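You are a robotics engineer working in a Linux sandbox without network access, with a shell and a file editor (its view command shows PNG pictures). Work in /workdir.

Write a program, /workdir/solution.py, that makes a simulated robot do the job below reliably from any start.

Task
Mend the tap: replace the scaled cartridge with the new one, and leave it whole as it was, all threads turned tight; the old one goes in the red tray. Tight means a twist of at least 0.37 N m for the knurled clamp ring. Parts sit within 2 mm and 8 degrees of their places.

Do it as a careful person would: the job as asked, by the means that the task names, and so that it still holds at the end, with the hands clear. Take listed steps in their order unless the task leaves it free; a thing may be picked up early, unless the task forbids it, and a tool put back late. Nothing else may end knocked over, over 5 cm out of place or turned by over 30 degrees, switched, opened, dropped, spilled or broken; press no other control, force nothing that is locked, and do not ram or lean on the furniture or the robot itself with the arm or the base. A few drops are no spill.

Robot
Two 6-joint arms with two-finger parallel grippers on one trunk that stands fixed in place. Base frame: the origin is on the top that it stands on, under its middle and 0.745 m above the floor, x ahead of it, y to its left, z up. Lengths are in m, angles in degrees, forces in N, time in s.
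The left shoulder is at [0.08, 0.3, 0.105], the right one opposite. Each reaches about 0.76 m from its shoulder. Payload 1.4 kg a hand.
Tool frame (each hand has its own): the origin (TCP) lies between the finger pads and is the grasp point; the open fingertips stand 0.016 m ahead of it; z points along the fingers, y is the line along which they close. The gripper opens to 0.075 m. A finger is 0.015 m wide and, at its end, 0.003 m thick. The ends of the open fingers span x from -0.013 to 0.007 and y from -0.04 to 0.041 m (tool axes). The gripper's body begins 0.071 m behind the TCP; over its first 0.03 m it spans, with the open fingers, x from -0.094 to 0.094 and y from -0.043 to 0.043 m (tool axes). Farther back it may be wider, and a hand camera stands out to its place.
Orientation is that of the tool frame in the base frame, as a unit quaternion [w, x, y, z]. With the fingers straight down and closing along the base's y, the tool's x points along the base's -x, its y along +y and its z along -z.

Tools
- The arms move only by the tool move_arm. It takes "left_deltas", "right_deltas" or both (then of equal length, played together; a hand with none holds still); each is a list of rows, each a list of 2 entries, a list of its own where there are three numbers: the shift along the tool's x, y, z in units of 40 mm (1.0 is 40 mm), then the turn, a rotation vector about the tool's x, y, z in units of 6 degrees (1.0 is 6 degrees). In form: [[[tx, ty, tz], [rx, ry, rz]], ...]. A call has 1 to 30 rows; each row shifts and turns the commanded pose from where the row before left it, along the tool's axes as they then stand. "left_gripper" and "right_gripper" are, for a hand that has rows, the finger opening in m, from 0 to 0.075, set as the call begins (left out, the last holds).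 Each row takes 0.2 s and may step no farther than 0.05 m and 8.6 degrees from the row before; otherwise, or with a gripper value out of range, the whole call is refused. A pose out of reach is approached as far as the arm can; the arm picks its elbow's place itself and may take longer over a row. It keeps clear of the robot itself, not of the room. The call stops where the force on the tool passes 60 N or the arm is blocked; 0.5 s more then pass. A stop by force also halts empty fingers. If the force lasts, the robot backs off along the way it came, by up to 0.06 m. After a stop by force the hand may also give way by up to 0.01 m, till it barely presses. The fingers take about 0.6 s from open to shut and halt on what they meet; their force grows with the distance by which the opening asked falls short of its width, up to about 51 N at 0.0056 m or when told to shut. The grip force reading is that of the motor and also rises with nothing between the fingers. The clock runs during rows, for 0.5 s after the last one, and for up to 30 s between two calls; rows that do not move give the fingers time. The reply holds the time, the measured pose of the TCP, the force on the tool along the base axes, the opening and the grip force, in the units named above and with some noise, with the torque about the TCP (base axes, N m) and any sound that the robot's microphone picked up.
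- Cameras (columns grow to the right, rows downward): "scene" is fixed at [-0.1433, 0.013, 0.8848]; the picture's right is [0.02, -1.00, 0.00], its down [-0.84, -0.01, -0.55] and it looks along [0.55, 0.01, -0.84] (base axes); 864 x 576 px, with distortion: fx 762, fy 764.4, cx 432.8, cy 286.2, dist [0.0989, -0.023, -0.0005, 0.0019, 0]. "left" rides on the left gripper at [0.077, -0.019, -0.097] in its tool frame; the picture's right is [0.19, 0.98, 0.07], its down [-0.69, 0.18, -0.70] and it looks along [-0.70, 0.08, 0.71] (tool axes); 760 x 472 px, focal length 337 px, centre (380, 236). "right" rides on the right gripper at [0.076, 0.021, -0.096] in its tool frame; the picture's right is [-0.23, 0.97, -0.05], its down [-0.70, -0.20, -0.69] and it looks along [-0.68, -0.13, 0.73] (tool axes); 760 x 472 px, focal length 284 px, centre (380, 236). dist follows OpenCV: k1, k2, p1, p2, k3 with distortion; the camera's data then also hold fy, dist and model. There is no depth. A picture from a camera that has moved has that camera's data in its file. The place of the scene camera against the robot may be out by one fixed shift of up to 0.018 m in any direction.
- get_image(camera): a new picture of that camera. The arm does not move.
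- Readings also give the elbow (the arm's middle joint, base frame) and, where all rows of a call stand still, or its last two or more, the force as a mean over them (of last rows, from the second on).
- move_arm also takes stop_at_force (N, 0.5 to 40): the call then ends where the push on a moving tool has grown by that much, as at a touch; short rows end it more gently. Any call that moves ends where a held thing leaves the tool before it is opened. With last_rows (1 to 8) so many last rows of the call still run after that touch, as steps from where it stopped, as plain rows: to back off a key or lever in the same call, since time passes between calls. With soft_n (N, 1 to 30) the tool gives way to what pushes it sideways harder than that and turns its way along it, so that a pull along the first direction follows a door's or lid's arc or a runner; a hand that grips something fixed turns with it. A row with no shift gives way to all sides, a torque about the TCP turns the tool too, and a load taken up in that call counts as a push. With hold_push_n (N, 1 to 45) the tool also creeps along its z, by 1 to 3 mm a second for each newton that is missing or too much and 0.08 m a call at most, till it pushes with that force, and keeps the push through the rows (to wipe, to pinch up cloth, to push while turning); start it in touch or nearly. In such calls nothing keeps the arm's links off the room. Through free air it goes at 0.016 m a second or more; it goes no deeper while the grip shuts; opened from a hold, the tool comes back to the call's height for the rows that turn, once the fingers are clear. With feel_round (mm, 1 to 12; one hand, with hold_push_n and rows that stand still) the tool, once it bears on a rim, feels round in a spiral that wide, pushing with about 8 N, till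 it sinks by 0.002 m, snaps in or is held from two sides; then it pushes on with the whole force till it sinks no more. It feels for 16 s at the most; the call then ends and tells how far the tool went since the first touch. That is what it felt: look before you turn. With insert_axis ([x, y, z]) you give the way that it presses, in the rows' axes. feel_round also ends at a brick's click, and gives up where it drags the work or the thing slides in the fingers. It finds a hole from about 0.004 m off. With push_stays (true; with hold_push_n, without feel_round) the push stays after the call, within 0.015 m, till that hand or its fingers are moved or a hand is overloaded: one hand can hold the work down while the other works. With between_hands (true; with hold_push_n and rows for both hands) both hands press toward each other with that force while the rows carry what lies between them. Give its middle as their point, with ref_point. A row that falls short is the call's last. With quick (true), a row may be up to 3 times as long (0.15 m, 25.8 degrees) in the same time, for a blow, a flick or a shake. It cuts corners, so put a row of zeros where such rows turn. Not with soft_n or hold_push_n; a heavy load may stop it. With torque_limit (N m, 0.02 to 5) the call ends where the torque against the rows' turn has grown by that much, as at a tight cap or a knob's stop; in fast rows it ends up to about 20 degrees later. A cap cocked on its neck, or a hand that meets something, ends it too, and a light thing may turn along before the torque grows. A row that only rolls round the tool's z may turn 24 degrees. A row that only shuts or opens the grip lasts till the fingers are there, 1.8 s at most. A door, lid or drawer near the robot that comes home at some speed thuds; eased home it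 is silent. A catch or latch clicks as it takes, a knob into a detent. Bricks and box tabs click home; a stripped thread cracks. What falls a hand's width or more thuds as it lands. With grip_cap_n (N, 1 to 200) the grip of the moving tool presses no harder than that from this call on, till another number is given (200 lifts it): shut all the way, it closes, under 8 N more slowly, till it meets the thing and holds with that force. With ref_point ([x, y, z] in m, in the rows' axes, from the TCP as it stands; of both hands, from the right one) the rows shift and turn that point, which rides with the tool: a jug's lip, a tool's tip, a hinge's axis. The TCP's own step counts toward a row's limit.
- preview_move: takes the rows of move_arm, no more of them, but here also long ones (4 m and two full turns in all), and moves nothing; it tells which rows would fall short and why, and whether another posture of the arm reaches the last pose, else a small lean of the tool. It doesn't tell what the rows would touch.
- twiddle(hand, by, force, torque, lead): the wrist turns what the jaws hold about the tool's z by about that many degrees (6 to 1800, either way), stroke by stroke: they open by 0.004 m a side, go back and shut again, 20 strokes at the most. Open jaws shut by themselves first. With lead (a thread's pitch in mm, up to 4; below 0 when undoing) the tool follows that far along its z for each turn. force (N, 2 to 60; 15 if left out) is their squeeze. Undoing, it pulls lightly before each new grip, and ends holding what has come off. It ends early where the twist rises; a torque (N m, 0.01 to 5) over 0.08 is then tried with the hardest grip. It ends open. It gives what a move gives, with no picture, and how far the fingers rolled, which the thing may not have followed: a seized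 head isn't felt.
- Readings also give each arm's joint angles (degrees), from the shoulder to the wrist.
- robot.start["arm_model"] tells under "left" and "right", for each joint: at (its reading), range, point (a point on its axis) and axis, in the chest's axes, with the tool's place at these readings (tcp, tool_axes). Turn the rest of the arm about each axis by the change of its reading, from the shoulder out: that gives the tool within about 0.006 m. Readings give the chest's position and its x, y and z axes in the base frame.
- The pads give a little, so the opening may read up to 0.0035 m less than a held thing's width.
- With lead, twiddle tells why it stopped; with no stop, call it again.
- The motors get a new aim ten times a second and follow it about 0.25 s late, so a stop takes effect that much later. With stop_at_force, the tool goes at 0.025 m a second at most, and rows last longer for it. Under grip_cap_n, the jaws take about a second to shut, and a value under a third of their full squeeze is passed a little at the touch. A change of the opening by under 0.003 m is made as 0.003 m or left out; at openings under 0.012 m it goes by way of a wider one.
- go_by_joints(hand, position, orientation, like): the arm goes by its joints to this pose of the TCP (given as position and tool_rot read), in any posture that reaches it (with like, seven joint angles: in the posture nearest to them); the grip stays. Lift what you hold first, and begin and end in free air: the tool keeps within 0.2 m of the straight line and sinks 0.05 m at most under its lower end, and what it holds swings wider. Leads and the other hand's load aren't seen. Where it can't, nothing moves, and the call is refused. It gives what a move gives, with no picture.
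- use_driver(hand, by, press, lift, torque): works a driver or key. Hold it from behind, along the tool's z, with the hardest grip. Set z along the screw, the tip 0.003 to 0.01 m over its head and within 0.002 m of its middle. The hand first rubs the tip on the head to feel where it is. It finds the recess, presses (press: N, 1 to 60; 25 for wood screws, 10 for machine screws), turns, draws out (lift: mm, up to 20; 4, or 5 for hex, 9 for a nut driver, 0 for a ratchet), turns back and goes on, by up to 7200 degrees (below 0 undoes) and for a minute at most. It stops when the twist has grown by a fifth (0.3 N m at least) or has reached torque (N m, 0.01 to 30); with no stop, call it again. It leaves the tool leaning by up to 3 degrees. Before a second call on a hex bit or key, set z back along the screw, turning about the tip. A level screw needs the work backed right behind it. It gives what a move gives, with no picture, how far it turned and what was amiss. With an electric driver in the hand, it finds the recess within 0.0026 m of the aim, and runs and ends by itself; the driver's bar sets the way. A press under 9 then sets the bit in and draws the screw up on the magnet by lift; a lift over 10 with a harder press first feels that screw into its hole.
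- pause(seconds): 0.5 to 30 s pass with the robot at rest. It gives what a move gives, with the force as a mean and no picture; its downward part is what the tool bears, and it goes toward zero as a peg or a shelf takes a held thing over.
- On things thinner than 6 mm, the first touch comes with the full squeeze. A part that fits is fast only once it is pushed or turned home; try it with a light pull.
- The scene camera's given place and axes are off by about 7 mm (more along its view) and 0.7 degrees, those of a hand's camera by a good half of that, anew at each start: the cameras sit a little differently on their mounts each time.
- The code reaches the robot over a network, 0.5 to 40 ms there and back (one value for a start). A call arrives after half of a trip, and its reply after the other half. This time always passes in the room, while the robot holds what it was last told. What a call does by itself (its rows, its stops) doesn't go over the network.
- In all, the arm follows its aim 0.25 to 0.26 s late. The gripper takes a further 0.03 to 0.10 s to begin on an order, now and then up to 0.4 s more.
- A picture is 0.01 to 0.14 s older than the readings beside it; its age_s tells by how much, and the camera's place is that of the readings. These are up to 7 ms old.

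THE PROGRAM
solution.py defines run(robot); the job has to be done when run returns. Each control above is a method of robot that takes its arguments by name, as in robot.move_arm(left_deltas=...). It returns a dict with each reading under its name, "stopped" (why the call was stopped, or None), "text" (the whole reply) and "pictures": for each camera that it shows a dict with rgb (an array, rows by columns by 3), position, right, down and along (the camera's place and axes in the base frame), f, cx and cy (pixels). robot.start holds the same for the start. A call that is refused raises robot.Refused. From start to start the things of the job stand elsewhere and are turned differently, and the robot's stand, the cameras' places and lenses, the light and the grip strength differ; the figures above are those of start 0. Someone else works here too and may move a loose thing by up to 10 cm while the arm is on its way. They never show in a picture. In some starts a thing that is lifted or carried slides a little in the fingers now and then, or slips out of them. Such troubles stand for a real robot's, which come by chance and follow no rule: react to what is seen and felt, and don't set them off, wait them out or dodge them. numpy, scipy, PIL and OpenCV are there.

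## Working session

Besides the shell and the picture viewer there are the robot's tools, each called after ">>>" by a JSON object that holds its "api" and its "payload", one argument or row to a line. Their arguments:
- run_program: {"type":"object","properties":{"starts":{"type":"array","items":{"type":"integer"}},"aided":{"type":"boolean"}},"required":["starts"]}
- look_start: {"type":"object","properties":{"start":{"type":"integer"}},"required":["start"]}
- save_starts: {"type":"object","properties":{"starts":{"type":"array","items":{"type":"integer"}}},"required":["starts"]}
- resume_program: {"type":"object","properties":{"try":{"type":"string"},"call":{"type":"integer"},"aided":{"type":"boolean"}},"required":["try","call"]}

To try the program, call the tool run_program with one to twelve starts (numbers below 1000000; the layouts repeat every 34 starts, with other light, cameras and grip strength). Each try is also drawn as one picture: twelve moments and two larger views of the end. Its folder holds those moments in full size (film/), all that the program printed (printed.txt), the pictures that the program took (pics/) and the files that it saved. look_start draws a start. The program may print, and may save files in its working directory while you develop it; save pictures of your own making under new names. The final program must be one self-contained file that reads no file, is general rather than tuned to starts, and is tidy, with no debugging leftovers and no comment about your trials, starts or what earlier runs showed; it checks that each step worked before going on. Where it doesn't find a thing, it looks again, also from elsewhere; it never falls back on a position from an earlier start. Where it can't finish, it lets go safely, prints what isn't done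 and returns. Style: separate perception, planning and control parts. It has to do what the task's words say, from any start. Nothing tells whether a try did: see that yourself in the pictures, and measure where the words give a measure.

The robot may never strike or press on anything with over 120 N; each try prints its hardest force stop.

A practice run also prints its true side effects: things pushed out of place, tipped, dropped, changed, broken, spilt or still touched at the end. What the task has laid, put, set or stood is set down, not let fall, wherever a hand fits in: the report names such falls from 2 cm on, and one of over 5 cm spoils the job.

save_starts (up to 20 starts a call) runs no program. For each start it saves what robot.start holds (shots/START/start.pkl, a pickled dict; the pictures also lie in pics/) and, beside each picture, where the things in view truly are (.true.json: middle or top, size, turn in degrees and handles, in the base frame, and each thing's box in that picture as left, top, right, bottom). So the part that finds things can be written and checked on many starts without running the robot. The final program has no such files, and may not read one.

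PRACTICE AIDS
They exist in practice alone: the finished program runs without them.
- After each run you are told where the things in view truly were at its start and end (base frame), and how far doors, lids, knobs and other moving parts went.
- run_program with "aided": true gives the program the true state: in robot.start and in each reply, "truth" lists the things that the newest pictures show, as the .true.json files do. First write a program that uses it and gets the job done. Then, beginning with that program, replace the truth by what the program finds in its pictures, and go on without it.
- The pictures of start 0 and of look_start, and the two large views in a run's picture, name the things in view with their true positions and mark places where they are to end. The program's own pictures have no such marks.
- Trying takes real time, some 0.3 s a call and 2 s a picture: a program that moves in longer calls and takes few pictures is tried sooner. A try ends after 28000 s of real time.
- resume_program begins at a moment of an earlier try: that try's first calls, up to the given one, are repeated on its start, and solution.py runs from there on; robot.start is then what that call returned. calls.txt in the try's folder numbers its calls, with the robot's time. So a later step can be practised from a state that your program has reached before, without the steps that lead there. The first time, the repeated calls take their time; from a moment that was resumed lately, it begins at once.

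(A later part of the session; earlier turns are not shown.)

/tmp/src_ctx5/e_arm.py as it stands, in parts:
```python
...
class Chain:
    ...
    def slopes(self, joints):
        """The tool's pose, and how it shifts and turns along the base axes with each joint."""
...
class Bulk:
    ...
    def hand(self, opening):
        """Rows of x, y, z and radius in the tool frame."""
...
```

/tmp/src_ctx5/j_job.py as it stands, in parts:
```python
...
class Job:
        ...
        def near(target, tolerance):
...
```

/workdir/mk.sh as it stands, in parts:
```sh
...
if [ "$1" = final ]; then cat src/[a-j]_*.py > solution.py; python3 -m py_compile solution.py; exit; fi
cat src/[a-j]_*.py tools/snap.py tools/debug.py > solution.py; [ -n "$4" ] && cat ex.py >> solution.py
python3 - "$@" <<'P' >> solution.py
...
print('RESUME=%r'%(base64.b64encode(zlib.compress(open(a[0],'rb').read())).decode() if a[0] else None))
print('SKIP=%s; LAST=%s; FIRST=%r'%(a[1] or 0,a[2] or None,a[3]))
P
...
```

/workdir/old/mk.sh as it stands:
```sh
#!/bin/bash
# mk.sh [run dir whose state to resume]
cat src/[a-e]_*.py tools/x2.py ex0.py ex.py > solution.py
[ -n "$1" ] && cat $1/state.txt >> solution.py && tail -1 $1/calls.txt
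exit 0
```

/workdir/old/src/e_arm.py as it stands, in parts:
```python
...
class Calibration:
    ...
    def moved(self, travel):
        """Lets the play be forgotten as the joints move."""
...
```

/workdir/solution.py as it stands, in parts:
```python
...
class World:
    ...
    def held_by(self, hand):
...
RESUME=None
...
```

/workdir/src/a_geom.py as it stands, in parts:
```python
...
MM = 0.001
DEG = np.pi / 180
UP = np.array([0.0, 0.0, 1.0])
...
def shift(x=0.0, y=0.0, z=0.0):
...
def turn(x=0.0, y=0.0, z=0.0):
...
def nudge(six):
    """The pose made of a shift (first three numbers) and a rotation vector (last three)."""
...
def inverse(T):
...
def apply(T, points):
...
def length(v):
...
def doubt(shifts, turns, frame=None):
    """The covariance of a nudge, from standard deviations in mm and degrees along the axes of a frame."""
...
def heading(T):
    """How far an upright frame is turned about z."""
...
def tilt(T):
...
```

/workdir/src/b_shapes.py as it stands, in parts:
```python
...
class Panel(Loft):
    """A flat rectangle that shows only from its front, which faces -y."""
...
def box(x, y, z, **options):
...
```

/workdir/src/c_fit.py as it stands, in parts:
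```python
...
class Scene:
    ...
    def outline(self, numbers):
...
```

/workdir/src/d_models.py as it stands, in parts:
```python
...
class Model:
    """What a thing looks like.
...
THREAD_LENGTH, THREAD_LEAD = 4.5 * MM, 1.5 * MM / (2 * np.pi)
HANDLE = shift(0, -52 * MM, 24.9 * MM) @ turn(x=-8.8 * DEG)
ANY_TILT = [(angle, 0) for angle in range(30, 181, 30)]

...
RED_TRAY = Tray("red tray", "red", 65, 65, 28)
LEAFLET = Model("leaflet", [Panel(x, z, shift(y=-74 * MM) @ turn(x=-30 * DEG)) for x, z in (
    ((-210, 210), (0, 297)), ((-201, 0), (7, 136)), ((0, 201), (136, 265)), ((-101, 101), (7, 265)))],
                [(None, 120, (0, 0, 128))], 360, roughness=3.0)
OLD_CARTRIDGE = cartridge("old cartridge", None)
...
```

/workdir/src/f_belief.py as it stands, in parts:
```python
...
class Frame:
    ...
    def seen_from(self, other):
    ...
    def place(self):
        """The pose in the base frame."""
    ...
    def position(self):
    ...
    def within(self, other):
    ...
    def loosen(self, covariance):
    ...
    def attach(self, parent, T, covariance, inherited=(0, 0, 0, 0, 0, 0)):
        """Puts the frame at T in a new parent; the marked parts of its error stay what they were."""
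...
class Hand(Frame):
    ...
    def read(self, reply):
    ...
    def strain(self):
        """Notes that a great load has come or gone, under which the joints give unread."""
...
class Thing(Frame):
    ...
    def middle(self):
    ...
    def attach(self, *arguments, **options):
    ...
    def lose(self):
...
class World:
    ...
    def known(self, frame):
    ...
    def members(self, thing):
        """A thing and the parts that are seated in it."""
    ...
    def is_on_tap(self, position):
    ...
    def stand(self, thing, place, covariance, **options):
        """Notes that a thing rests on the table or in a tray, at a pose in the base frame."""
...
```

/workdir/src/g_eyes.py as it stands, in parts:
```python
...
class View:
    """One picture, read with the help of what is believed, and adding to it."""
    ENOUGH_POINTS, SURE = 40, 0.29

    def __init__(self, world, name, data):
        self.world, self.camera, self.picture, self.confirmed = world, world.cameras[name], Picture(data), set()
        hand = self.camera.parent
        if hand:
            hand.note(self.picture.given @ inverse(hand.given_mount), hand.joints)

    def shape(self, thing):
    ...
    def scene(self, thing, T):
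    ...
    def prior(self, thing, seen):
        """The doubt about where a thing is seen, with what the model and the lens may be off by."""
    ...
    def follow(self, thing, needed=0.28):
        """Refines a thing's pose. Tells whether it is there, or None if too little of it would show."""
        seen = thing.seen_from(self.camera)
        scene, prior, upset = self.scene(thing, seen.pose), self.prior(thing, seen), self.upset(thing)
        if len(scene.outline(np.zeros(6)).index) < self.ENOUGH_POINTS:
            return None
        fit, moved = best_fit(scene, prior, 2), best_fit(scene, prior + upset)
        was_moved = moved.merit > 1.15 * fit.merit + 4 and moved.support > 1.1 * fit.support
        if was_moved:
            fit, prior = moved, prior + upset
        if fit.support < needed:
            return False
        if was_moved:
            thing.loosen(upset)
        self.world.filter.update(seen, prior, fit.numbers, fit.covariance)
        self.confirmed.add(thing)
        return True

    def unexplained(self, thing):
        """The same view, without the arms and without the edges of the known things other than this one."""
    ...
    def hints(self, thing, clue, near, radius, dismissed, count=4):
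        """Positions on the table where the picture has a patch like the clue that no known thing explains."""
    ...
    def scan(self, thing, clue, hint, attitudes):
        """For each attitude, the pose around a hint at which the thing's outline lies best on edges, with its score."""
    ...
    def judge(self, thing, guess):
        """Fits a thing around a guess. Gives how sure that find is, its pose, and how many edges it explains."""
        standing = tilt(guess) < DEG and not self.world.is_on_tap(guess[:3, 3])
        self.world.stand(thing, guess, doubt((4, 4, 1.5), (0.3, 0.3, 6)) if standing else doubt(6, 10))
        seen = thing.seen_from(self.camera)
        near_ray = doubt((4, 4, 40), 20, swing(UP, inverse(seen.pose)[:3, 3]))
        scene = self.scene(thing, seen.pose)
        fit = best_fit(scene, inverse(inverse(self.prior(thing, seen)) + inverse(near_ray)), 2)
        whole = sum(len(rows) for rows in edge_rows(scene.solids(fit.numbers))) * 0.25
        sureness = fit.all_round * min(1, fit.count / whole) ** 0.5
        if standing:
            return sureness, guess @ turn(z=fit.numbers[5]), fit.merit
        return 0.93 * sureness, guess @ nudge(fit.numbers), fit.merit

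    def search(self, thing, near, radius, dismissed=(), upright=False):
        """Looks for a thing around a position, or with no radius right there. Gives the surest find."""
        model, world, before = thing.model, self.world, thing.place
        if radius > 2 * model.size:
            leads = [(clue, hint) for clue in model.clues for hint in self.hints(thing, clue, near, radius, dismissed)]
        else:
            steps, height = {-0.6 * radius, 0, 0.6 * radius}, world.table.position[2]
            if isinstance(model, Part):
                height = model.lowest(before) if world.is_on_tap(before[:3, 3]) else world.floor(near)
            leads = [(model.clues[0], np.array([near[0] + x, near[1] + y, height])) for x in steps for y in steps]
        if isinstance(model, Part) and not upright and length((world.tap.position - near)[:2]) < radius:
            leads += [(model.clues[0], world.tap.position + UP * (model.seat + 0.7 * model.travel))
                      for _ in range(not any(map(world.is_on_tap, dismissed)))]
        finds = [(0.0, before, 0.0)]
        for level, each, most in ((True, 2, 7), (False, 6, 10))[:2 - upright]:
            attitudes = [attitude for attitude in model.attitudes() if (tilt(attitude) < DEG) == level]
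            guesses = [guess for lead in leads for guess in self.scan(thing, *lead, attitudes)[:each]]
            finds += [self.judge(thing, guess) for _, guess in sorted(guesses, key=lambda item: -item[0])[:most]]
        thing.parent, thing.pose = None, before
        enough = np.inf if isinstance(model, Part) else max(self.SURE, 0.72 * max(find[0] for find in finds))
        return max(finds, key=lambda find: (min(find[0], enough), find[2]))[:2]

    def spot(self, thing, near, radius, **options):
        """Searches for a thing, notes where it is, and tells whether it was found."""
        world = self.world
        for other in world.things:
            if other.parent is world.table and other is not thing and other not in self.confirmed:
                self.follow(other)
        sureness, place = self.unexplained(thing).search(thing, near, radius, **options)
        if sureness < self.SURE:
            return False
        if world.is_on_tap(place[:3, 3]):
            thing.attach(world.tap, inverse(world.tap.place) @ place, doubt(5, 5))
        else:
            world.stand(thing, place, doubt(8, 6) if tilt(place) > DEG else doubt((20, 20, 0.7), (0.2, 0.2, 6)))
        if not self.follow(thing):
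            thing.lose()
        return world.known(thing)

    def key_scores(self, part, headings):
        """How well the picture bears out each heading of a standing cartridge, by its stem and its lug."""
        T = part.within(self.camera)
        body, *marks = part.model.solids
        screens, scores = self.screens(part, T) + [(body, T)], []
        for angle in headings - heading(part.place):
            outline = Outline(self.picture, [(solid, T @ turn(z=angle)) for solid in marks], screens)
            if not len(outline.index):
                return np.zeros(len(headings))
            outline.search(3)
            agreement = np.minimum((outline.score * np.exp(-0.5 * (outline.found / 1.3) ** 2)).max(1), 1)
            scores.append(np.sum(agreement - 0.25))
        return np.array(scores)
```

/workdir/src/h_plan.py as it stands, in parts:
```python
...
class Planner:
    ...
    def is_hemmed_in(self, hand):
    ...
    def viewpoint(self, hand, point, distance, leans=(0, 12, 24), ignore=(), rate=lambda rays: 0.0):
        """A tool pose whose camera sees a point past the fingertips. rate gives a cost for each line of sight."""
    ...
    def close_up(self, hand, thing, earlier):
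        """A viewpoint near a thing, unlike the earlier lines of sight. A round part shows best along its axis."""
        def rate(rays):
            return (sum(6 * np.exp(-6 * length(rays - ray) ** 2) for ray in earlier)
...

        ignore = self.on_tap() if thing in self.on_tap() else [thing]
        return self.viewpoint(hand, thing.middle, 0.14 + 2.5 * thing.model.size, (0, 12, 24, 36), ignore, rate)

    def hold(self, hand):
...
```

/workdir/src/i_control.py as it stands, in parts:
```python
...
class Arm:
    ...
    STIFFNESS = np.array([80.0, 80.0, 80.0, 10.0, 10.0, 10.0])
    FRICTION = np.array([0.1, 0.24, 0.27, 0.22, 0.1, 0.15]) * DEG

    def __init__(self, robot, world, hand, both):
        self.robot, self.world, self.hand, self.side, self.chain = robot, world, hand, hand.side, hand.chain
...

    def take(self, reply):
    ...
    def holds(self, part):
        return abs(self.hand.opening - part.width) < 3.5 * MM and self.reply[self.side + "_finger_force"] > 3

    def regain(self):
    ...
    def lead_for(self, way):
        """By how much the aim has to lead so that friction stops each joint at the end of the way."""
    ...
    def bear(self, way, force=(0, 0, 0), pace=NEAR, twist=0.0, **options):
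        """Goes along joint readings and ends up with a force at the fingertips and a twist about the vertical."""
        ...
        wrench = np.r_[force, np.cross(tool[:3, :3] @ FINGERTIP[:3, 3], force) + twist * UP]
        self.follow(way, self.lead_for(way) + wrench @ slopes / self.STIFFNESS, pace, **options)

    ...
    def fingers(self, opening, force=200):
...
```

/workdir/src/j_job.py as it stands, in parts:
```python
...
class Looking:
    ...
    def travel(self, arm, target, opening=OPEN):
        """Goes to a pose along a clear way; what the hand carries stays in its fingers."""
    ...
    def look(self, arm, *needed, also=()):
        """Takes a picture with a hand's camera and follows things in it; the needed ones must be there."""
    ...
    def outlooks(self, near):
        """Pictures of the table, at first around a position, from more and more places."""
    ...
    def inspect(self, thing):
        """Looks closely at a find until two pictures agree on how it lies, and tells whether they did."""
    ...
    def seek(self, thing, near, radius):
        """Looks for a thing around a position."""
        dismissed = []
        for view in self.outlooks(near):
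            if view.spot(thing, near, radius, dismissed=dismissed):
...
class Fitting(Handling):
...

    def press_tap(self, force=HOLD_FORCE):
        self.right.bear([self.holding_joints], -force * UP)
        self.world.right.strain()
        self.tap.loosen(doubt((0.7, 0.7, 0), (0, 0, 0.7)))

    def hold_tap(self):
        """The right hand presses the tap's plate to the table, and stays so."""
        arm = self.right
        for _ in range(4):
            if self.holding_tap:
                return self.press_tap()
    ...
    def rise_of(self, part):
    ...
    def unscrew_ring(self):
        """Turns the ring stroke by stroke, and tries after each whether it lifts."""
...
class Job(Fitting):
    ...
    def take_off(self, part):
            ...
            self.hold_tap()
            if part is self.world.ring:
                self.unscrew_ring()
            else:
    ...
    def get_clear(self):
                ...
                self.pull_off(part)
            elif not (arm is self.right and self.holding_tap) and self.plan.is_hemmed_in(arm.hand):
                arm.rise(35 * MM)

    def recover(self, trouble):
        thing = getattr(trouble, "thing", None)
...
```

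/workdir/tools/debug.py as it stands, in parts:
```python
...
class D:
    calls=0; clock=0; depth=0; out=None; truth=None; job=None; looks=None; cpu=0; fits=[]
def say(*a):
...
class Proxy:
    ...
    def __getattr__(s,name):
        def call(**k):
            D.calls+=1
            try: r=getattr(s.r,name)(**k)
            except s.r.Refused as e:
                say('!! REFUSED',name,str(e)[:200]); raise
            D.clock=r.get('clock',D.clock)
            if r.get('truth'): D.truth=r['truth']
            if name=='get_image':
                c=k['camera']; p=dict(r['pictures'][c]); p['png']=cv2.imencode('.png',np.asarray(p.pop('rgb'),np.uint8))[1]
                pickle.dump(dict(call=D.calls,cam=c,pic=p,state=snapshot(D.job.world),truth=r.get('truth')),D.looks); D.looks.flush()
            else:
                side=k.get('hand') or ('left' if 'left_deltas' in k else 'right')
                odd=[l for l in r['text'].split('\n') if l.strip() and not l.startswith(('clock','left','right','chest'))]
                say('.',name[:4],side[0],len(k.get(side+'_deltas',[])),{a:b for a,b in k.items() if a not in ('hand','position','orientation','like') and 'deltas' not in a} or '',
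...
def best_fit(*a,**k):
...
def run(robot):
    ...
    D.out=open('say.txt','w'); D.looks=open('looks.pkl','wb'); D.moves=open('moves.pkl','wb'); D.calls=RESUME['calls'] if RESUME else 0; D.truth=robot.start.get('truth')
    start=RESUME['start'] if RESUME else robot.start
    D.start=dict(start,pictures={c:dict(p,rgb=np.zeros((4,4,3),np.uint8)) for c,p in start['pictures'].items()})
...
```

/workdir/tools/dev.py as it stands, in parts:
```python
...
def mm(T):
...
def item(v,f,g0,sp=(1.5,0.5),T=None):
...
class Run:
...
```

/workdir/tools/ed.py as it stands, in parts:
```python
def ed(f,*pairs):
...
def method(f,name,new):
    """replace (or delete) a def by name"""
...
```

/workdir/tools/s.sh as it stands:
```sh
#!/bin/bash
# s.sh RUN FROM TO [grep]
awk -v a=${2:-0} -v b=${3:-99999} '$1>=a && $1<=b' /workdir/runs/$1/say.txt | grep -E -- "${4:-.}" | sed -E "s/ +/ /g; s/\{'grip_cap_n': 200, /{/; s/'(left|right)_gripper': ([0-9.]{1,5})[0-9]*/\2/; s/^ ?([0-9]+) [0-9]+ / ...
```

```bash
cd /workdir && export OMP_NUM_THREADS=1 OPENBLAS_NUM_THREADS=1 && grep -n "^def hidden" -A22 src/*.py | cut -d- -f3- ; grep -n "^def box" -A4 src/b_shapes.py; cat > /tmp/e1.py <<'E'
exec(open('tools/ed.py').read())
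method('g','search','''
    def search(self, thing, near, radius, dismissed=(), upright=False):
        """Looks for a thing around a position, or with no radius right there. Gives the surest find."""
        model, world, before = thing.model, self.world, thing.place
        loose, on_tap = isinstance(model, Part), isinstance(model, Part) and world.is_on_tap(near)
        if radius:
            leads = [(clue, hint) for clue in model.clues for hint in self.hints(thing, clue, near, radius, dismissed)]
            on_tap = (loose and not upright and length((world.tap.position - near)[:2]) < radius
                      and not any(map(world.is_on_tap, dismissed)))
        else:
            floor = world.floor(near) if loose else world.table.position[2]
            leads = [] if on_tap else [(model.clues[0], np.r_[near[:2], floor])]
        if on_tap:
            leads += [(model.clues[0], apply(world.tap.place, [*model.middle[:2], model.seat + rise]))
                      for rise in np.arange(0, model.lift + 4 * MM, 8 * MM)]
        finds = [(0.0, before, 0.0)]
        for level, each, most in ((True, 2, 7), (False, 6, 10))[:2 - upright]:
            attitudes = [attitude for attitude in model.attitudes() if (tilt(attitude) < DEG) == level]
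            guesses = [guess for lead in leads for guess in self.scan(thing, *lead, attitudes)[:each]]
            finds += [self.judge(thing, guess) for _, guess in sorted(guesses, key=lambda item: -item[0])[:most]]
        thing.parent, thing.pose = None, before
        enough = np.inf if loose else max(self.SURE, 0.72 * max(find[0] for find in finds))
        return max(finds, key=lambda find: (min(find[0], enough), find[2]))[:2]
''')
method('j','press_tap','''
    def press_tap(self, force=HOLD_FORCE):
        """Presses on the tap's plate, less hard if the robot takes its arm for blocked."""
        for share in (1, 0.85, 0.7):
            with contextlib.suppress(Stopped):
                self.right.bear([self.holding_joints], -share * force * UP)
                break
        self.world.right.strain()
        self.tap.loosen(doubt((0.7, 0.7, 0), (0, 0, 0.7)))
''')
ed('i','''        self.follow(way, self.lead_for(way) + wrench @ slopes / self.STIFFNESS, pace, **options)''',
'''        lead = wrench @ slopes / self.STIFFNESS
        lead /= max(length(slopes[:3] @ lead) / self.LONGEST_LEAD, 1)
        self.follow(way, self.lead_for(way) + lead, pace, **options)''',
'''0.1, 0.15]) * DEG
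''','''0.1, 0.15]) * DEG
    LONGEST_LEAD = 0.2
''')
ed('j','''        dismissed = []
        for view in self.outlooks(near):''','''        if isinstance(thing.model, Part) and length((self.tap.position - near)[:2]) < 0.05:
            thing.attach(self.tap, shift(z=thing.model.seat), doubt(5, 5))
            if self.inspect(thing):
                return
        dismissed = []
        for view in self.outlooks(near):''',
'''            elif not (arm is self.right and self.holding_tap) and self.plan.is_hemmed_in(arm.hand):
''','''            elif not (arm is self.right and self.holding_tap) and self.plan.is_hemmed_in(arm.hand):
                if not part and arm.is_gripping():
                    arm.fingers(arm.hand.opening + 0.02)
''')
ed('i','''        return abs(self.hand.opening - part.width) < 3.5 * MM and self.reply[self.side + "_finger_force"] > 3
''','''        return abs(self.hand.opening - part.width) < 3.5 * MM and self.is_gripping()

    def is_gripping(self):
        return self.hand.opening > 1 * MM and self.reply[self.side + "_finger_force"] > 3
''')
ed('d','''LEAFLET = Model("leaflet", [Panel(x, z, shift(y=-74 * MM) @ turn(x=-30 * DEG)) for x, z in (''','''LEAFLET = Model("leaflet", [Panel(x, z, SHEET) for x, z in (''',
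'''360, roughness=3.0)''','''360, [box((-220, 220), (-8, 30), (0, 305), SHEET)], roughness=3.0)''',
'ANY_TILT =','SHEET = shift(y=-74 * MM) @ turn(x=-30 * DEG)\nANY_TILT =')
E
python3 /tmp/e1.py;  W=100 tools/s.sh 026_start16 0 200 '>attempt|see l tap|>close_on|>pull_off|>reach_ring' | cut -c1-30 | tr '\n' ';'
```

```text
src/c_fit.py:79:def hidden(points, solids):
    """Which points (camera frame) lie behind any of the solids, given as (solid, pose in the camera frame)."""
    result = np.zeros(len(points), bool)
    distance = np.linalg.norm(points, axis=1)
    rays = points / distance[:, None]
    for solid, T in solids:
        T = T @ solid.frame
        centre = apply(T, solid.centre)
        middle = rays @ centre
        half = np.sqrt(np.maximum(solid.radius ** 2 - (centre @ centre - middle ** 2), 0))
        near, far = np.maximum(middle - half, 0.005), np.minimum(middle + half, distance - 0.6 * MM)
        chosen = np.flatnonzero((far > near) & ~result)
        if len(chosen):
            steps = np.linspace(0, 1, int(np.clip(solid.radius / (0.9 * MM), 16, 56))) ** 1.4
            depth = far[chosen, None] - steps * (far - near)[chosen, None]
            result[chosen] = solid.contains(apply(inverse(T), rays[chosen, None] * depth[..., None])).any(1)
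    return result


def edge_rows(solids):
    """The edges of all solids that have a weight, in the camera frame."""
    rows = []
    for solid, T in solids:
157:def box(x, y, z, **options):
158-    return Loft([(z[0], *x, *y), (z[1], *x, *y)], **options)
159-
160-
161-def rod(start, end, radius, **options):
0 >attempt survey;9 see l tap 0.50/0.50 n982 d[-;11 >attempt put_aside lever;19 see l tap 0.63/0.62 n600 d[;21 see l tap 0.60/0.61 n472 d[;22 >close_on left lever _;23 >pull_off lever;32 see l tap 0.56/0.56 n335 d[;41 >attempt put_aside dome;44 see l tap 0.54/0.55 n723 d[;46 see l tap 0.53/0.53 n633 d[;47 >close_on left dome _;48 >pull_off dome;54 see l tap 0.65/0.65 n474 d[;63 >attempt put_aside clamp ri;64 >reach_ring 0.8615 0.2793 0;66 see l tap 0.66/0.66 n765 d[;69 see l tap 0.53/0.52 n668 d[;76 see l tap 0.51/0.51 n674 d[;82 see l tap 0.53/0.53 n670 d[;88 see l tap 0.54/0.54 n670 d[;95 see l tap 0.52/0.52 n668 d[;102 see l tap 0.54/0.54 n671 d;109 see l tap 0.55/0.55 n670 d;114 see l tap 0.62/0.61 n681 d;124 >attempt discard old cartr;127 see l tap 0.64/0.64 n778 d;129 see l tap 0.62/0.62 n709 d;130 >close_on left old cartrid;131 >pull_off old cartridge;142 see l tap 0.73/0.73 n348 d;154 >attempt put_on new cartri;161 >close_on left new cartrid;171 see l tap 0.70/0.67 n548 d;174 see l tap 0.68/0.68 n581 d;195 see l tap 0.67/0.67 n627 d;196 >attempt put_on clamp ring;
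```

```bash
cd /workdir && export OMP_NUM_THREADS=1 OPENBLAS_NUM_THREADS=1 && cat > /tmp/e1.py <<'E'
exec(open('tools/ed.py').read())
ed('g','''        if radius:
            leads''','''        if radius > 2 * model.size:
            leads''','''            floor = world.floor(near) if loose else world.table.position[2]
            leads = [] if on_tap else [(model.clues[0], np.r_[near[:2], floor])]
''','''            steps, floor = {-0.6 * radius, 0, 0.6 * radius}, world.floor(near) if loose else world.table.position[2]
            leads = [(model.clues[0], np.r_[near[:2] + (x, y), floor]) for x in steps for y in steps if not on_tap]
''')
E
python3 /tmp/e1.py; cat > /tmp/t1.py <<'E'
exec(open('/workdir/tools/dev.py').read())
import re
for n in sys.argv[1:]:
    r=Run(n); L=open('runs/%s/say.txt'%n).read().split('\n'); firsts=[]; want=False
    for l in L:
        if '>attempt' in l and 'survey' not in l: want=True
        if want and 'see l tap' in l: firsts.append(int(l.split()[0])); want=False
    for i,name in enumerate(('lever','dome','ring','old')):
        out=[]
        for c in firsts[i:i+2][:1 if name=='old' else 2]:
            v=r.view(c); w=r.w; th=getattr(w,name); th.attach(w.tap,shift(z=th.model.seat),doubt(5,5)); t0=time.time()
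            s,P=v.unexplained(th).search(th,th.middle,0)
            out.append('%.2f %s %.0fs'%(s,mm(shift(z=-th.model.seat)@inverse(w.tap.place)@P).round(),time.time()-t0))
        print(n,name,*out,flush=True)
E
(python3 /tmp/t1.py 026_start16 026_start18 > /tmp/o1 2>&1 & python3 /tmp/t1.py 026_start19 026_start23 > /tmp/o2 2>&1; wait); cat /tmp/o1 /tmp/o2
```

```text
Traceback (most recent call last):
  File "/tmp/t1.py", line 1, in <module>
    exec(open('/workdir/tools/dev.py').read())
    ~~~~^^^^^^^^^^^^^^^^^^^^^^^^^^^^^^^^^^^^^^
  File "<string>", line 3, in <module>
  File "/workdir/src/d_models.py", line 135, in <module>
    [(None, 120, (0, 0, 128))], 360, [box((-220, 220), (-8, 30), (0, 305), SHEET)], roughness=3.0)
                                      ~~~^^^^^^^^^^^^^^^^^^^^^^^^^^^^^^^^^^^^^^^^
TypeError: box() takes 3 positional arguments but 4 were given
Traceback (most recent call last):
  File "/tmp/t1.py", line 1, in <module>
    exec(open('/workdir/tools/dev.py').read())
    ~~~~^^^^^^^^^^^^^^^^^^^^^^^^^^^^^^^^^^^^^^
  File "<string>", line 3, in <module>
  File "/workdir/src/d_models.py", line 135, in <module>
    [(None, 120, (0, 0, 128))], 360, [box((-220, 220), (-8, 30), (0, 305), SHEET)], roughness=3.0)
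                                      ~~~^^^^^^^^^^^^^^^^^^^^^^^^^^^^^^^^^^^^^^^^
TypeError: box() takes 3 positional arguments but 4 were given
```

```bash
cd /workdir && export OMP_NUM_THREADS=1 OPENBLAS_NUM_THREADS=1 && sed -i 's/(0, 305), SHEET)\]/(0, 305), frame=SHEET)]/' src/d_models.py; (python3 /tmp/t1.py 026_start16 026_start18 > /tmp/o1 2>&1 & python3 /tmp/t1.py 026_start19 026_start23 > /tmp/o2 2>&1; wait); cat /tmp/o1 /tmp/o2
```

```text
026_start16 lever 0.25 [  -7.    9. -102.   93.  -49.   70.] 2s 0.26 [-11. -26.  44. 153. -87.  13.] 9s
026_start16 dome 0.31 [ 29.  36.  50. 118. 127.   2.] 5s 0.24 [  10.   -5.   71.   51. -154.  -24.] 5s
026_start16 ring 0.44 [-0. -1. -1. -0.  1. 94.] 4s 0.34 [ 25. -35.  71.  70. -65. -67.] 4s
026_start16 old 0.50 [ 2.  2.  1.  3.  1. -0.] 7s
026_start18 lever 0.46 [-7.  1.  2. -1. -0. -0.] 9s 0.33 [   7.  -37.   54. -123.  -65.  -89.] 9s
026_start18 dome 0.42 [-3. -3.  2.  1.  3. 69.] 5s 0.37 [ 24.  18.  68. 152. -15.  -5.] 5s
026_start18 ring 0.51 [-2. -0. -0. -1.  1. 69.] 4s 0.37 [  9.  12.  67. 142. -71. -27.] 2s
026_start18 old 0.25 [-0. -3.  3. -3. -4. -2.] 5s
026_start19 lever 0.49 [-4.  0.  7. -2. -1. -1.] 9s 0.28 [  53.    1.   33.   80.   34. -100.] 6s
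026_start19 dome 0.38 [-24. -10.  60.  18.  35. 137.] 4s 0.29 [ 10.  36.  85. 152.  27.  -3.] 4s
026_start19 ring 0.47 [ -0.   0.   1.  -0.   0. 102.] 3s 0.19 [-26. -16.  60.  29. 115. 109.] 3s
026_start19 old 0.29 [   1.   -1.    2.    3.   -2. -123.] 6s
026_start23 lever 0.30 [ -18.  -24. -100.  -55.   76.   73.] 2s 0.10 [   2.  -29. -112.  -39.   10.  106.] 2s
026_start23 dome 0.28 [ 2.  0. -0.  3.  4. 93.] 5s 0.29 [ 14.  19.  80. 133. -85.  -9.] 5s
026_start23 ring 0.53 [ 1. -1.  2. -0.  0. 93.] 4s 0.19 [ 42. -45.  48.  50. -81. -95.] 4s
026_start23 old 0.53 [ 1.  1. -0.  0. -0.  3.] 7s
```

```bash
cd /workdir && export OMP_NUM_THREADS=1 OPENBLAS_NUM_THREADS=1 && cat > /tmp/t2.py <<'E'
exec(open('/workdir/tools/dev.py').read())
def tryit(v,th):
    w=v.world; best=[]
    for rise in np.arange(0,th.model.travel+0.005,0.005):
        th.attach(w.tap,shift(z=th.model.seat+rise),doubt((1,1,3),3))
        seen=th.seen_from(v.camera); sc=v.scene(th,seen.pose); f=best_fit(sc,v.prior(th,seen),2)
        best.append((f.all_round,f.support,f.count,(rise+f.numbers[2])*1000))
    return '%.2f %.2f n%3d z%3.0f'%max(best)
for n in sys.argv[1:]:
    r=Run(n); L=open('runs/%s/say.txt'%n).read().split('\n'); firsts=[]; want=False
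    for l in L:
        if '>attempt' in l and 'survey' not in l: want=True
        if want and 'see l tap' in l: firsts.append(int(l.split()[0])); want=False
    for i,name in enumerate(('lever','dome','ring','old')):
        out=[]
        for c in firsts[i:i+2][:1 if name=='old' else 2]:
            v=r.view(c); w=r.w; th=getattr(w,name); th.lose(); v.follow(w.tap); th.attach(w.tap,shift(z=th.model.seat),doubt(5,5)); t0=time.time()
            out.append(tryit(v.unexplained(th),th)+' / '+tryit(v,th))
        print('%5s'%name,'  ||  '.join(out),flush=True)
E
(python3 /tmp/t2.py 026_start16 026_start18 026_start17  > /tmp/o1 2>&1 & python3 /tmp/t2.py 026_start19 026_start23 026_start21 > /tmp/o2 2>&1; wait); cat /tmp/o1 /tmp/o2 | sort
```

```text
  old 0.42 0.52 n159 z  1 / 0.49 0.52 n254 z -2
  old 0.48 0.66 n 41 z  2 / 0.51 0.54 n258 z  0
  old 0.49 0.56 n130 z  1 / 0.49 0.52 n275 z -1
  old 0.50 0.60 n 44 z  1 / 0.59 0.61 n276 z -0
  old 0.55 0.64 n113 z -1 / 0.58 0.61 n245 z -1
  old 0.56 0.60 n143 z  1 / 0.51 0.55 n271 z -1
 dome 0.47 0.46 n 27 z -1 / 0.43 0.50 n175 z -0  ||  0.13 0.17 n 28 z  4 / 0.30 0.32 n175 z  3
 dome 0.60 0.59 n 31 z -0 / 0.49 0.54 n171 z  0  ||  0.14 0.14 n 60 z 29 / 0.31 0.33 n173 z  2
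 dome 0.65 0.64 n 30 z -0 / 0.46 0.52 n174 z -0  ||  0.15 0.17 n 78 z 14 / 0.25 0.27 n 79 z -9
 dome 0.67 0.67 n 40 z  1 / 0.49 0.55 n174 z  1  ||  0.13 0.14 n107 z 18 / 0.22 0.28 n127 z -7
 dome 0.69 0.71 n 52 z -1 / 0.41 0.49 n172 z -1  ||  0.16 0.19 n128 z 20 / 0.34 0.37 n174 z  3
 dome 0.87 0.87 n 50 z -1 / 0.57 0.63 n173 z -0  ||  0.10 0.30 n 60 z  2 / 0.26 0.34 n150 z -6
 ring 0.59 0.60 n 41 z -0 / 0.62 0.63 n156 z  0  ||  0.10 0.17 n 60 z  2 / 0.32 0.39 n114 z -9
 ring 0.65 0.66 n 42 z -0 / 0.72 0.72 n156 z -0  ||  0.09 0.11 n 70 z -4 / 0.20 0.26 n151 z -3
 ring 0.68 0.78 n 55 z  1 / 0.74 0.74 n158 z  1  ||  0.10 0.12 n 40 z -3 / 0.30 0.38 n 99 z -9
 ring 0.70 0.71 n 52 z -1 / 0.73 0.73 n159 z -1  ||  0.12 0.14 n 45 z 14 / 0.22 0.24 n194 z 14
 ring 0.71 0.70 n 39 z  0 / 0.68 0.68 n158 z  0  ||  0.16 0.19 n 50 z 11 / 0.21 0.27 n152 z -3
 ring 0.71 0.73 n 53 z  1 / 0.72 0.71 n160 z  1  ||  0.11 0.15 n 55 z  1 / 0.30 0.34 n109 z -7
lever 0.50 0.59 n121 z  0 / 0.50 0.54 n280 z  0  ||  0.11 0.15 n101 z -5 / 0.11 0.15 n273 z -5
lever 0.56 0.63 n136 z  5 / 0.59 0.63 n261 z  4  ||  0.17 0.21 n 85 z  7 / 0.13 0.16 n274 z 13
lever 0.56 0.65 n 96 z -1 / 0.51 0.58 n283 z -1  ||  0.08 0.14 n101 z 22 / 0.12 0.22 n277 z 10
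lever 0.59 0.63 n146 z -3 / 0.53 0.52 n286 z -4  ||  0.08 0.12 n144 z  2 / 0.10 0.11 n279 z 16
lever 0.66 0.71 n126 z -1 / 0.67 0.66 n282 z -1  ||  0.14 0.18 n123 z  7 / 0.12 0.18 n277 z -5
lever 0.69 0.73 n127 z  4 / 0.68 0.68 n279 z  4  ||  0.13 0.16 n135 z  9 / 0.12 0.14 n275 z  8
```

```bash
cd /workdir && export OMP_NUM_THREADS=1 OPENBLAS_NUM_THREADS=1 && cat > /tmp/e1.py <<'E'
exec(open('tools/ed.py').read())
method('g','search','''
    def search(self, thing, near, radius, dismissed=(), upright=False):
        """Looks for a thing around a position, or with no radius right there. Gives the surest find."""
        model, world, before, loose = thing.model, self.world, thing.place, isinstance(thing.model, Part)
        if radius > 2 * model.size:
            leads = [(clue, hint) for clue in model.clues for hint in self.hints(thing, clue, near, radius, dismissed)]
        else:
            steps, floor = {-0.6 * radius, 0, 0.6 * radius}, world.floor(near) if loose else world.table.position[2]
            leads = [(model.clues[0], np.r_[near[:2] + (x, y), floor]) for x in steps for y in steps]
        finds = [(0.0, before, 0.0)]
        for level, each, most in ((True, 2, 7), (False, 6, 10))[:2 - upright]:
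            attitudes = [attitude for attitude in model.attitudes() if (tilt(attitude) < DEG) == level]
            guesses = [guess for lead in leads for guess in self.scan(thing, *lead, attitudes)[:each]]
            finds += [self.judge(thing, guess) for _, guess in sorted(guesses, key=lambda item: -item[0])[:most]]
        thing.parent, thing.pose = None, before
        enough = np.inf if loose else max(self.SURE, 0.72 * max(find[0] for find in finds))
        return max(finds, key=lambda find: (min(find[0], enough), find[2]))[:2]
''')
ed('g','''        if world.is_on_tap(place[:3, 3]):
            thing.attach(world.tap, inverse(world.tap.place) @ place, doubt(5, 5))
        else:
            world.stand(thing, place, doubt(8, 6) if tilt(place) > DEG else doubt((20, 20, 0.7), (0.2, 0.2, 6)))
        if not self.follow(thing):
            thing.lose()
        return world.known(thing)
''','''        world.stand(thing, place, doubt(8, 6) if tilt(place) > DEG else doubt((20, 20, 0.7), (0.2, 0.2, 6)))
        if not self.follow(thing):
            thing.lose()
        return world.known(thing)

    def spot_on_tap(self, part):
        """Tells whether a lost part hangs on the tap, and if so notes how."""
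        tap, model, before, view, finds = self.world.tap, part.model, part.place, self.unexplained(part), []
        turned = turn(z=heading(part.within(tap)))
        for rise in np.arange(0, model.travel + 5 * MM, 5 * MM):
            slack = 1 + 3 * (rise / model.travel) ** 2
            part.attach(tap, shift(z=model.seat + rise) @ turned, doubt((slack, slack, 3), 1 + 2 * slack))
            seen = part.seen_from(self.camera)
            fit = best_fit(view.scene(part, seen.pose), self.prior(part, seen), 2)
            finds.append((fit.all_round * min(fit.count / 25, 1), part.pose @ nudge(fit.numbers)))
        sureness, there = max(finds, key=lambda find: find[0])
        part.attach(tap, there, doubt(2, 3))
        if sureness < self.SURE or not self.follow(part):
            part.parent, part.pose = None, before
        return self.world.known(part)
''',' and not self.world.is_on_tap(guess[:3, 3])','',
'''        if len(scene.outline(np.zeros(6)).index) < self.ENOUGH_POINTS:
            return None
''','''        shown = len(scene.outline(np.zeros(6)).index)
        if shown < self.ENOUGH_POINTS:
            return None
''','''        was_moved = moved.merit > 1.15 * fit.merit + 4 and moved.support > 1.1 * fit.support
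''','''        was_moved = moved.merit > 1.15 * fit.merit + 4 and moved.support > 1.1 * fit.support
        if shown < self.PLENTY_OF_POINTS and (was_moved or fit.support < needed):
            return None
''','ENOUGH_POINTS, SURE = 40, 0.29','ENOUGH_POINTS, PLENTY_OF_POINTS, SURE = 40, 80, 0.29')
method('f','is_on_tap','')
ed('j','''            thing.attach(self.tap, shift(z=thing.model.seat), doubt(5, 5))
            if self.inspect(thing):
                return
''','''            seat = self.tap.position + UP * thing.model.seat
            self.travel(self.left, self.plan.viewpoint(self.left.hand, seat, 0.2, (12, 24, 36), self.plan.on_tap()))
            if self.look(self.left, self.tap).spot_on_tap(thing):
                return
''','''            if part is self.world.ring:
                self.unscrew_ring()''','''            if part is self.world.ring and self.rise_of(part) < THREAD_LENGTH + 3 * MM:
                self.unscrew_ring()''')
ed('h','''        ignore = self.on_tap() if thing in self.on_tap() else [thing]
        return self.viewpoint(hand, thing.middle, 0.14 + 2.5 * thing.model.size, (0, 12, 24, 36), ignore, rate)''',
'''        return self.viewpoint(hand, thing.middle, 0.14 + 2.5 * thing.model.size, (0, 12, 24, 36),
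                              self.world.members(thing), rate)''')
E
python3 /tmp/e1.py; grep -n is_on_tap src/*.py; grep -h "see s" runs/026*/say.txt | awk '{for(i=1;i<=NF;i++) if($i~/^n[0-9]+$/) print $5,substr($i,2)}' | sort -k1,1 -k2n | awk '{a[$1]=a[$1]" "$2} END{for(k in a) print k,substr(a[k],1,80)}';  grep -h "see r" runs/026*/say.txt | grep -v "r tap" | awk '{for(i=1;i<=NF;i++) if($i~/^n[0-9]+$/) print $5,int(substr($i,2)/20)*20}' | sort -k1,1 -k2n | uniq -c | awk '{a[$2]=a[$2]" "$3":"$1} END{for(k in a) print k,a[k]}'
```

```text
new  0 81 220 302 302 303 303 303 303 303 303 303 303 303 303 303 303 303 303 303 30
red  51 51 58 79 81 88 156 159 165 199 199 199 199 242 242 242 242 242 242 242 242 2
grey  138 189 190 191 200 201 205 205 210 222 227 232 240 241 245 249 252 256 257 259
leaflet  259 301 340 341 355 401 406 413 413 417 420 437 454 461 463 489 496 510 520 557
tap  584 941 941 949 953 1008 1008 1008 1008 1008 1009 1009 1009 1009 1009 1009 1009
lever  289 289 289 289 289 289 289 289 289 289 289 290 290 290 290 290 290 290 290 290
dome  98 122 144 144 155 157 162 163 164 166 192 222 259 259 259 259 259 264 265 266 
new  0:7 40:7 60:5 80:7 120:2 140:1 160:1 180:1 260:7 280:1 300:6 340:1
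red  0:4 40:1 60:2 80:2 180:2 220:7
grey  80:7 160:3 200:5 240:1 260:1 360:1
leaflet  120:3 140:4 220:1 240:1 340:1 360:1 380:2 400:1 440:2 460:1 500:1
old  240:1 320:3
lever  0:34 40:4 200:7
dome  0:11 20:1 40:2 60:3 80:6 100:7 120:4 140:1 160:2 180:1 200:1 240:2
clamp  0:8 40:1 60:3 80:7 100:3 120:7 140:6
```

```bash
cd /workdir && cat > /tmp/e1.py <<'E'
exec(open('tools/ed.py').read())
ed('tools/debug.py','''        def call(**k):
            D.calls+=1
''','''        def call(**k):
            h=D.job and D.job.world.held_by(D.job.world.left)
            if DROPS and h and 'left_deltas' in k and 'left_gripper' not in k and D.drops<DROPS[1] and h.name.split()[0] in DROPS[2]:
                by=[f.name for f in traceback.extract_stack()]
                if not {'push_home','let_go_on_tap','touch_down','release','start_on'}&set(by) and not ('pull_off' in by and D.job.rise_of(h)<0.004) and D.rng.random()<DROPS[0]*(1+len(k['left_deltas'])/4):
                    D.drops+=1; n=D.rng.integers(1,len(k['left_deltas'])+1); still=[[[0,0,0],[0,0,0]]]
                    call0(left_deltas=k['left_deltas'][:n]); say('!! TEST DROP',h.name,[b for b in by if hasattr(Job,b)][-2:])
                    call0(left_deltas=still*2,left_gripper=0.075); r=call0(left_deltas=still,left_gripper=0.0)
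                    return dict(r,stopped='test drop')
            return call0(**k)
        def call0(**k):
            D.calls+=1
''','calls=0; clock=0;','drops=0; calls=0; clock=0;','''    start=RESUME['start'] if''','''    D.rng=np.random.default_rng(int(abs(sum(robot.start['pictures']['scene']['position']))*1e6)+D.calls if robot.start.get('pictures',{}).get('scene') else D.calls)
    start=RESUME['start'] if''')
ed('./mk.sh',"print('SKIP=","import os; print('DROPS=%s'%os.environ.get('DROPS'))\nprint('SKIP=")
E
python3 /tmp/e1.py; DROPS="(0.03,3,('lever','dome','clamp','old','new'))" ./mk.sh; tail -3 solution.py | cut -c1-200
```

```text
RESUME=None
DROPS=(0.03,3,('lever','dome','clamp','old','new'))
SKIP=0; LAST=None; FIRST=''
```

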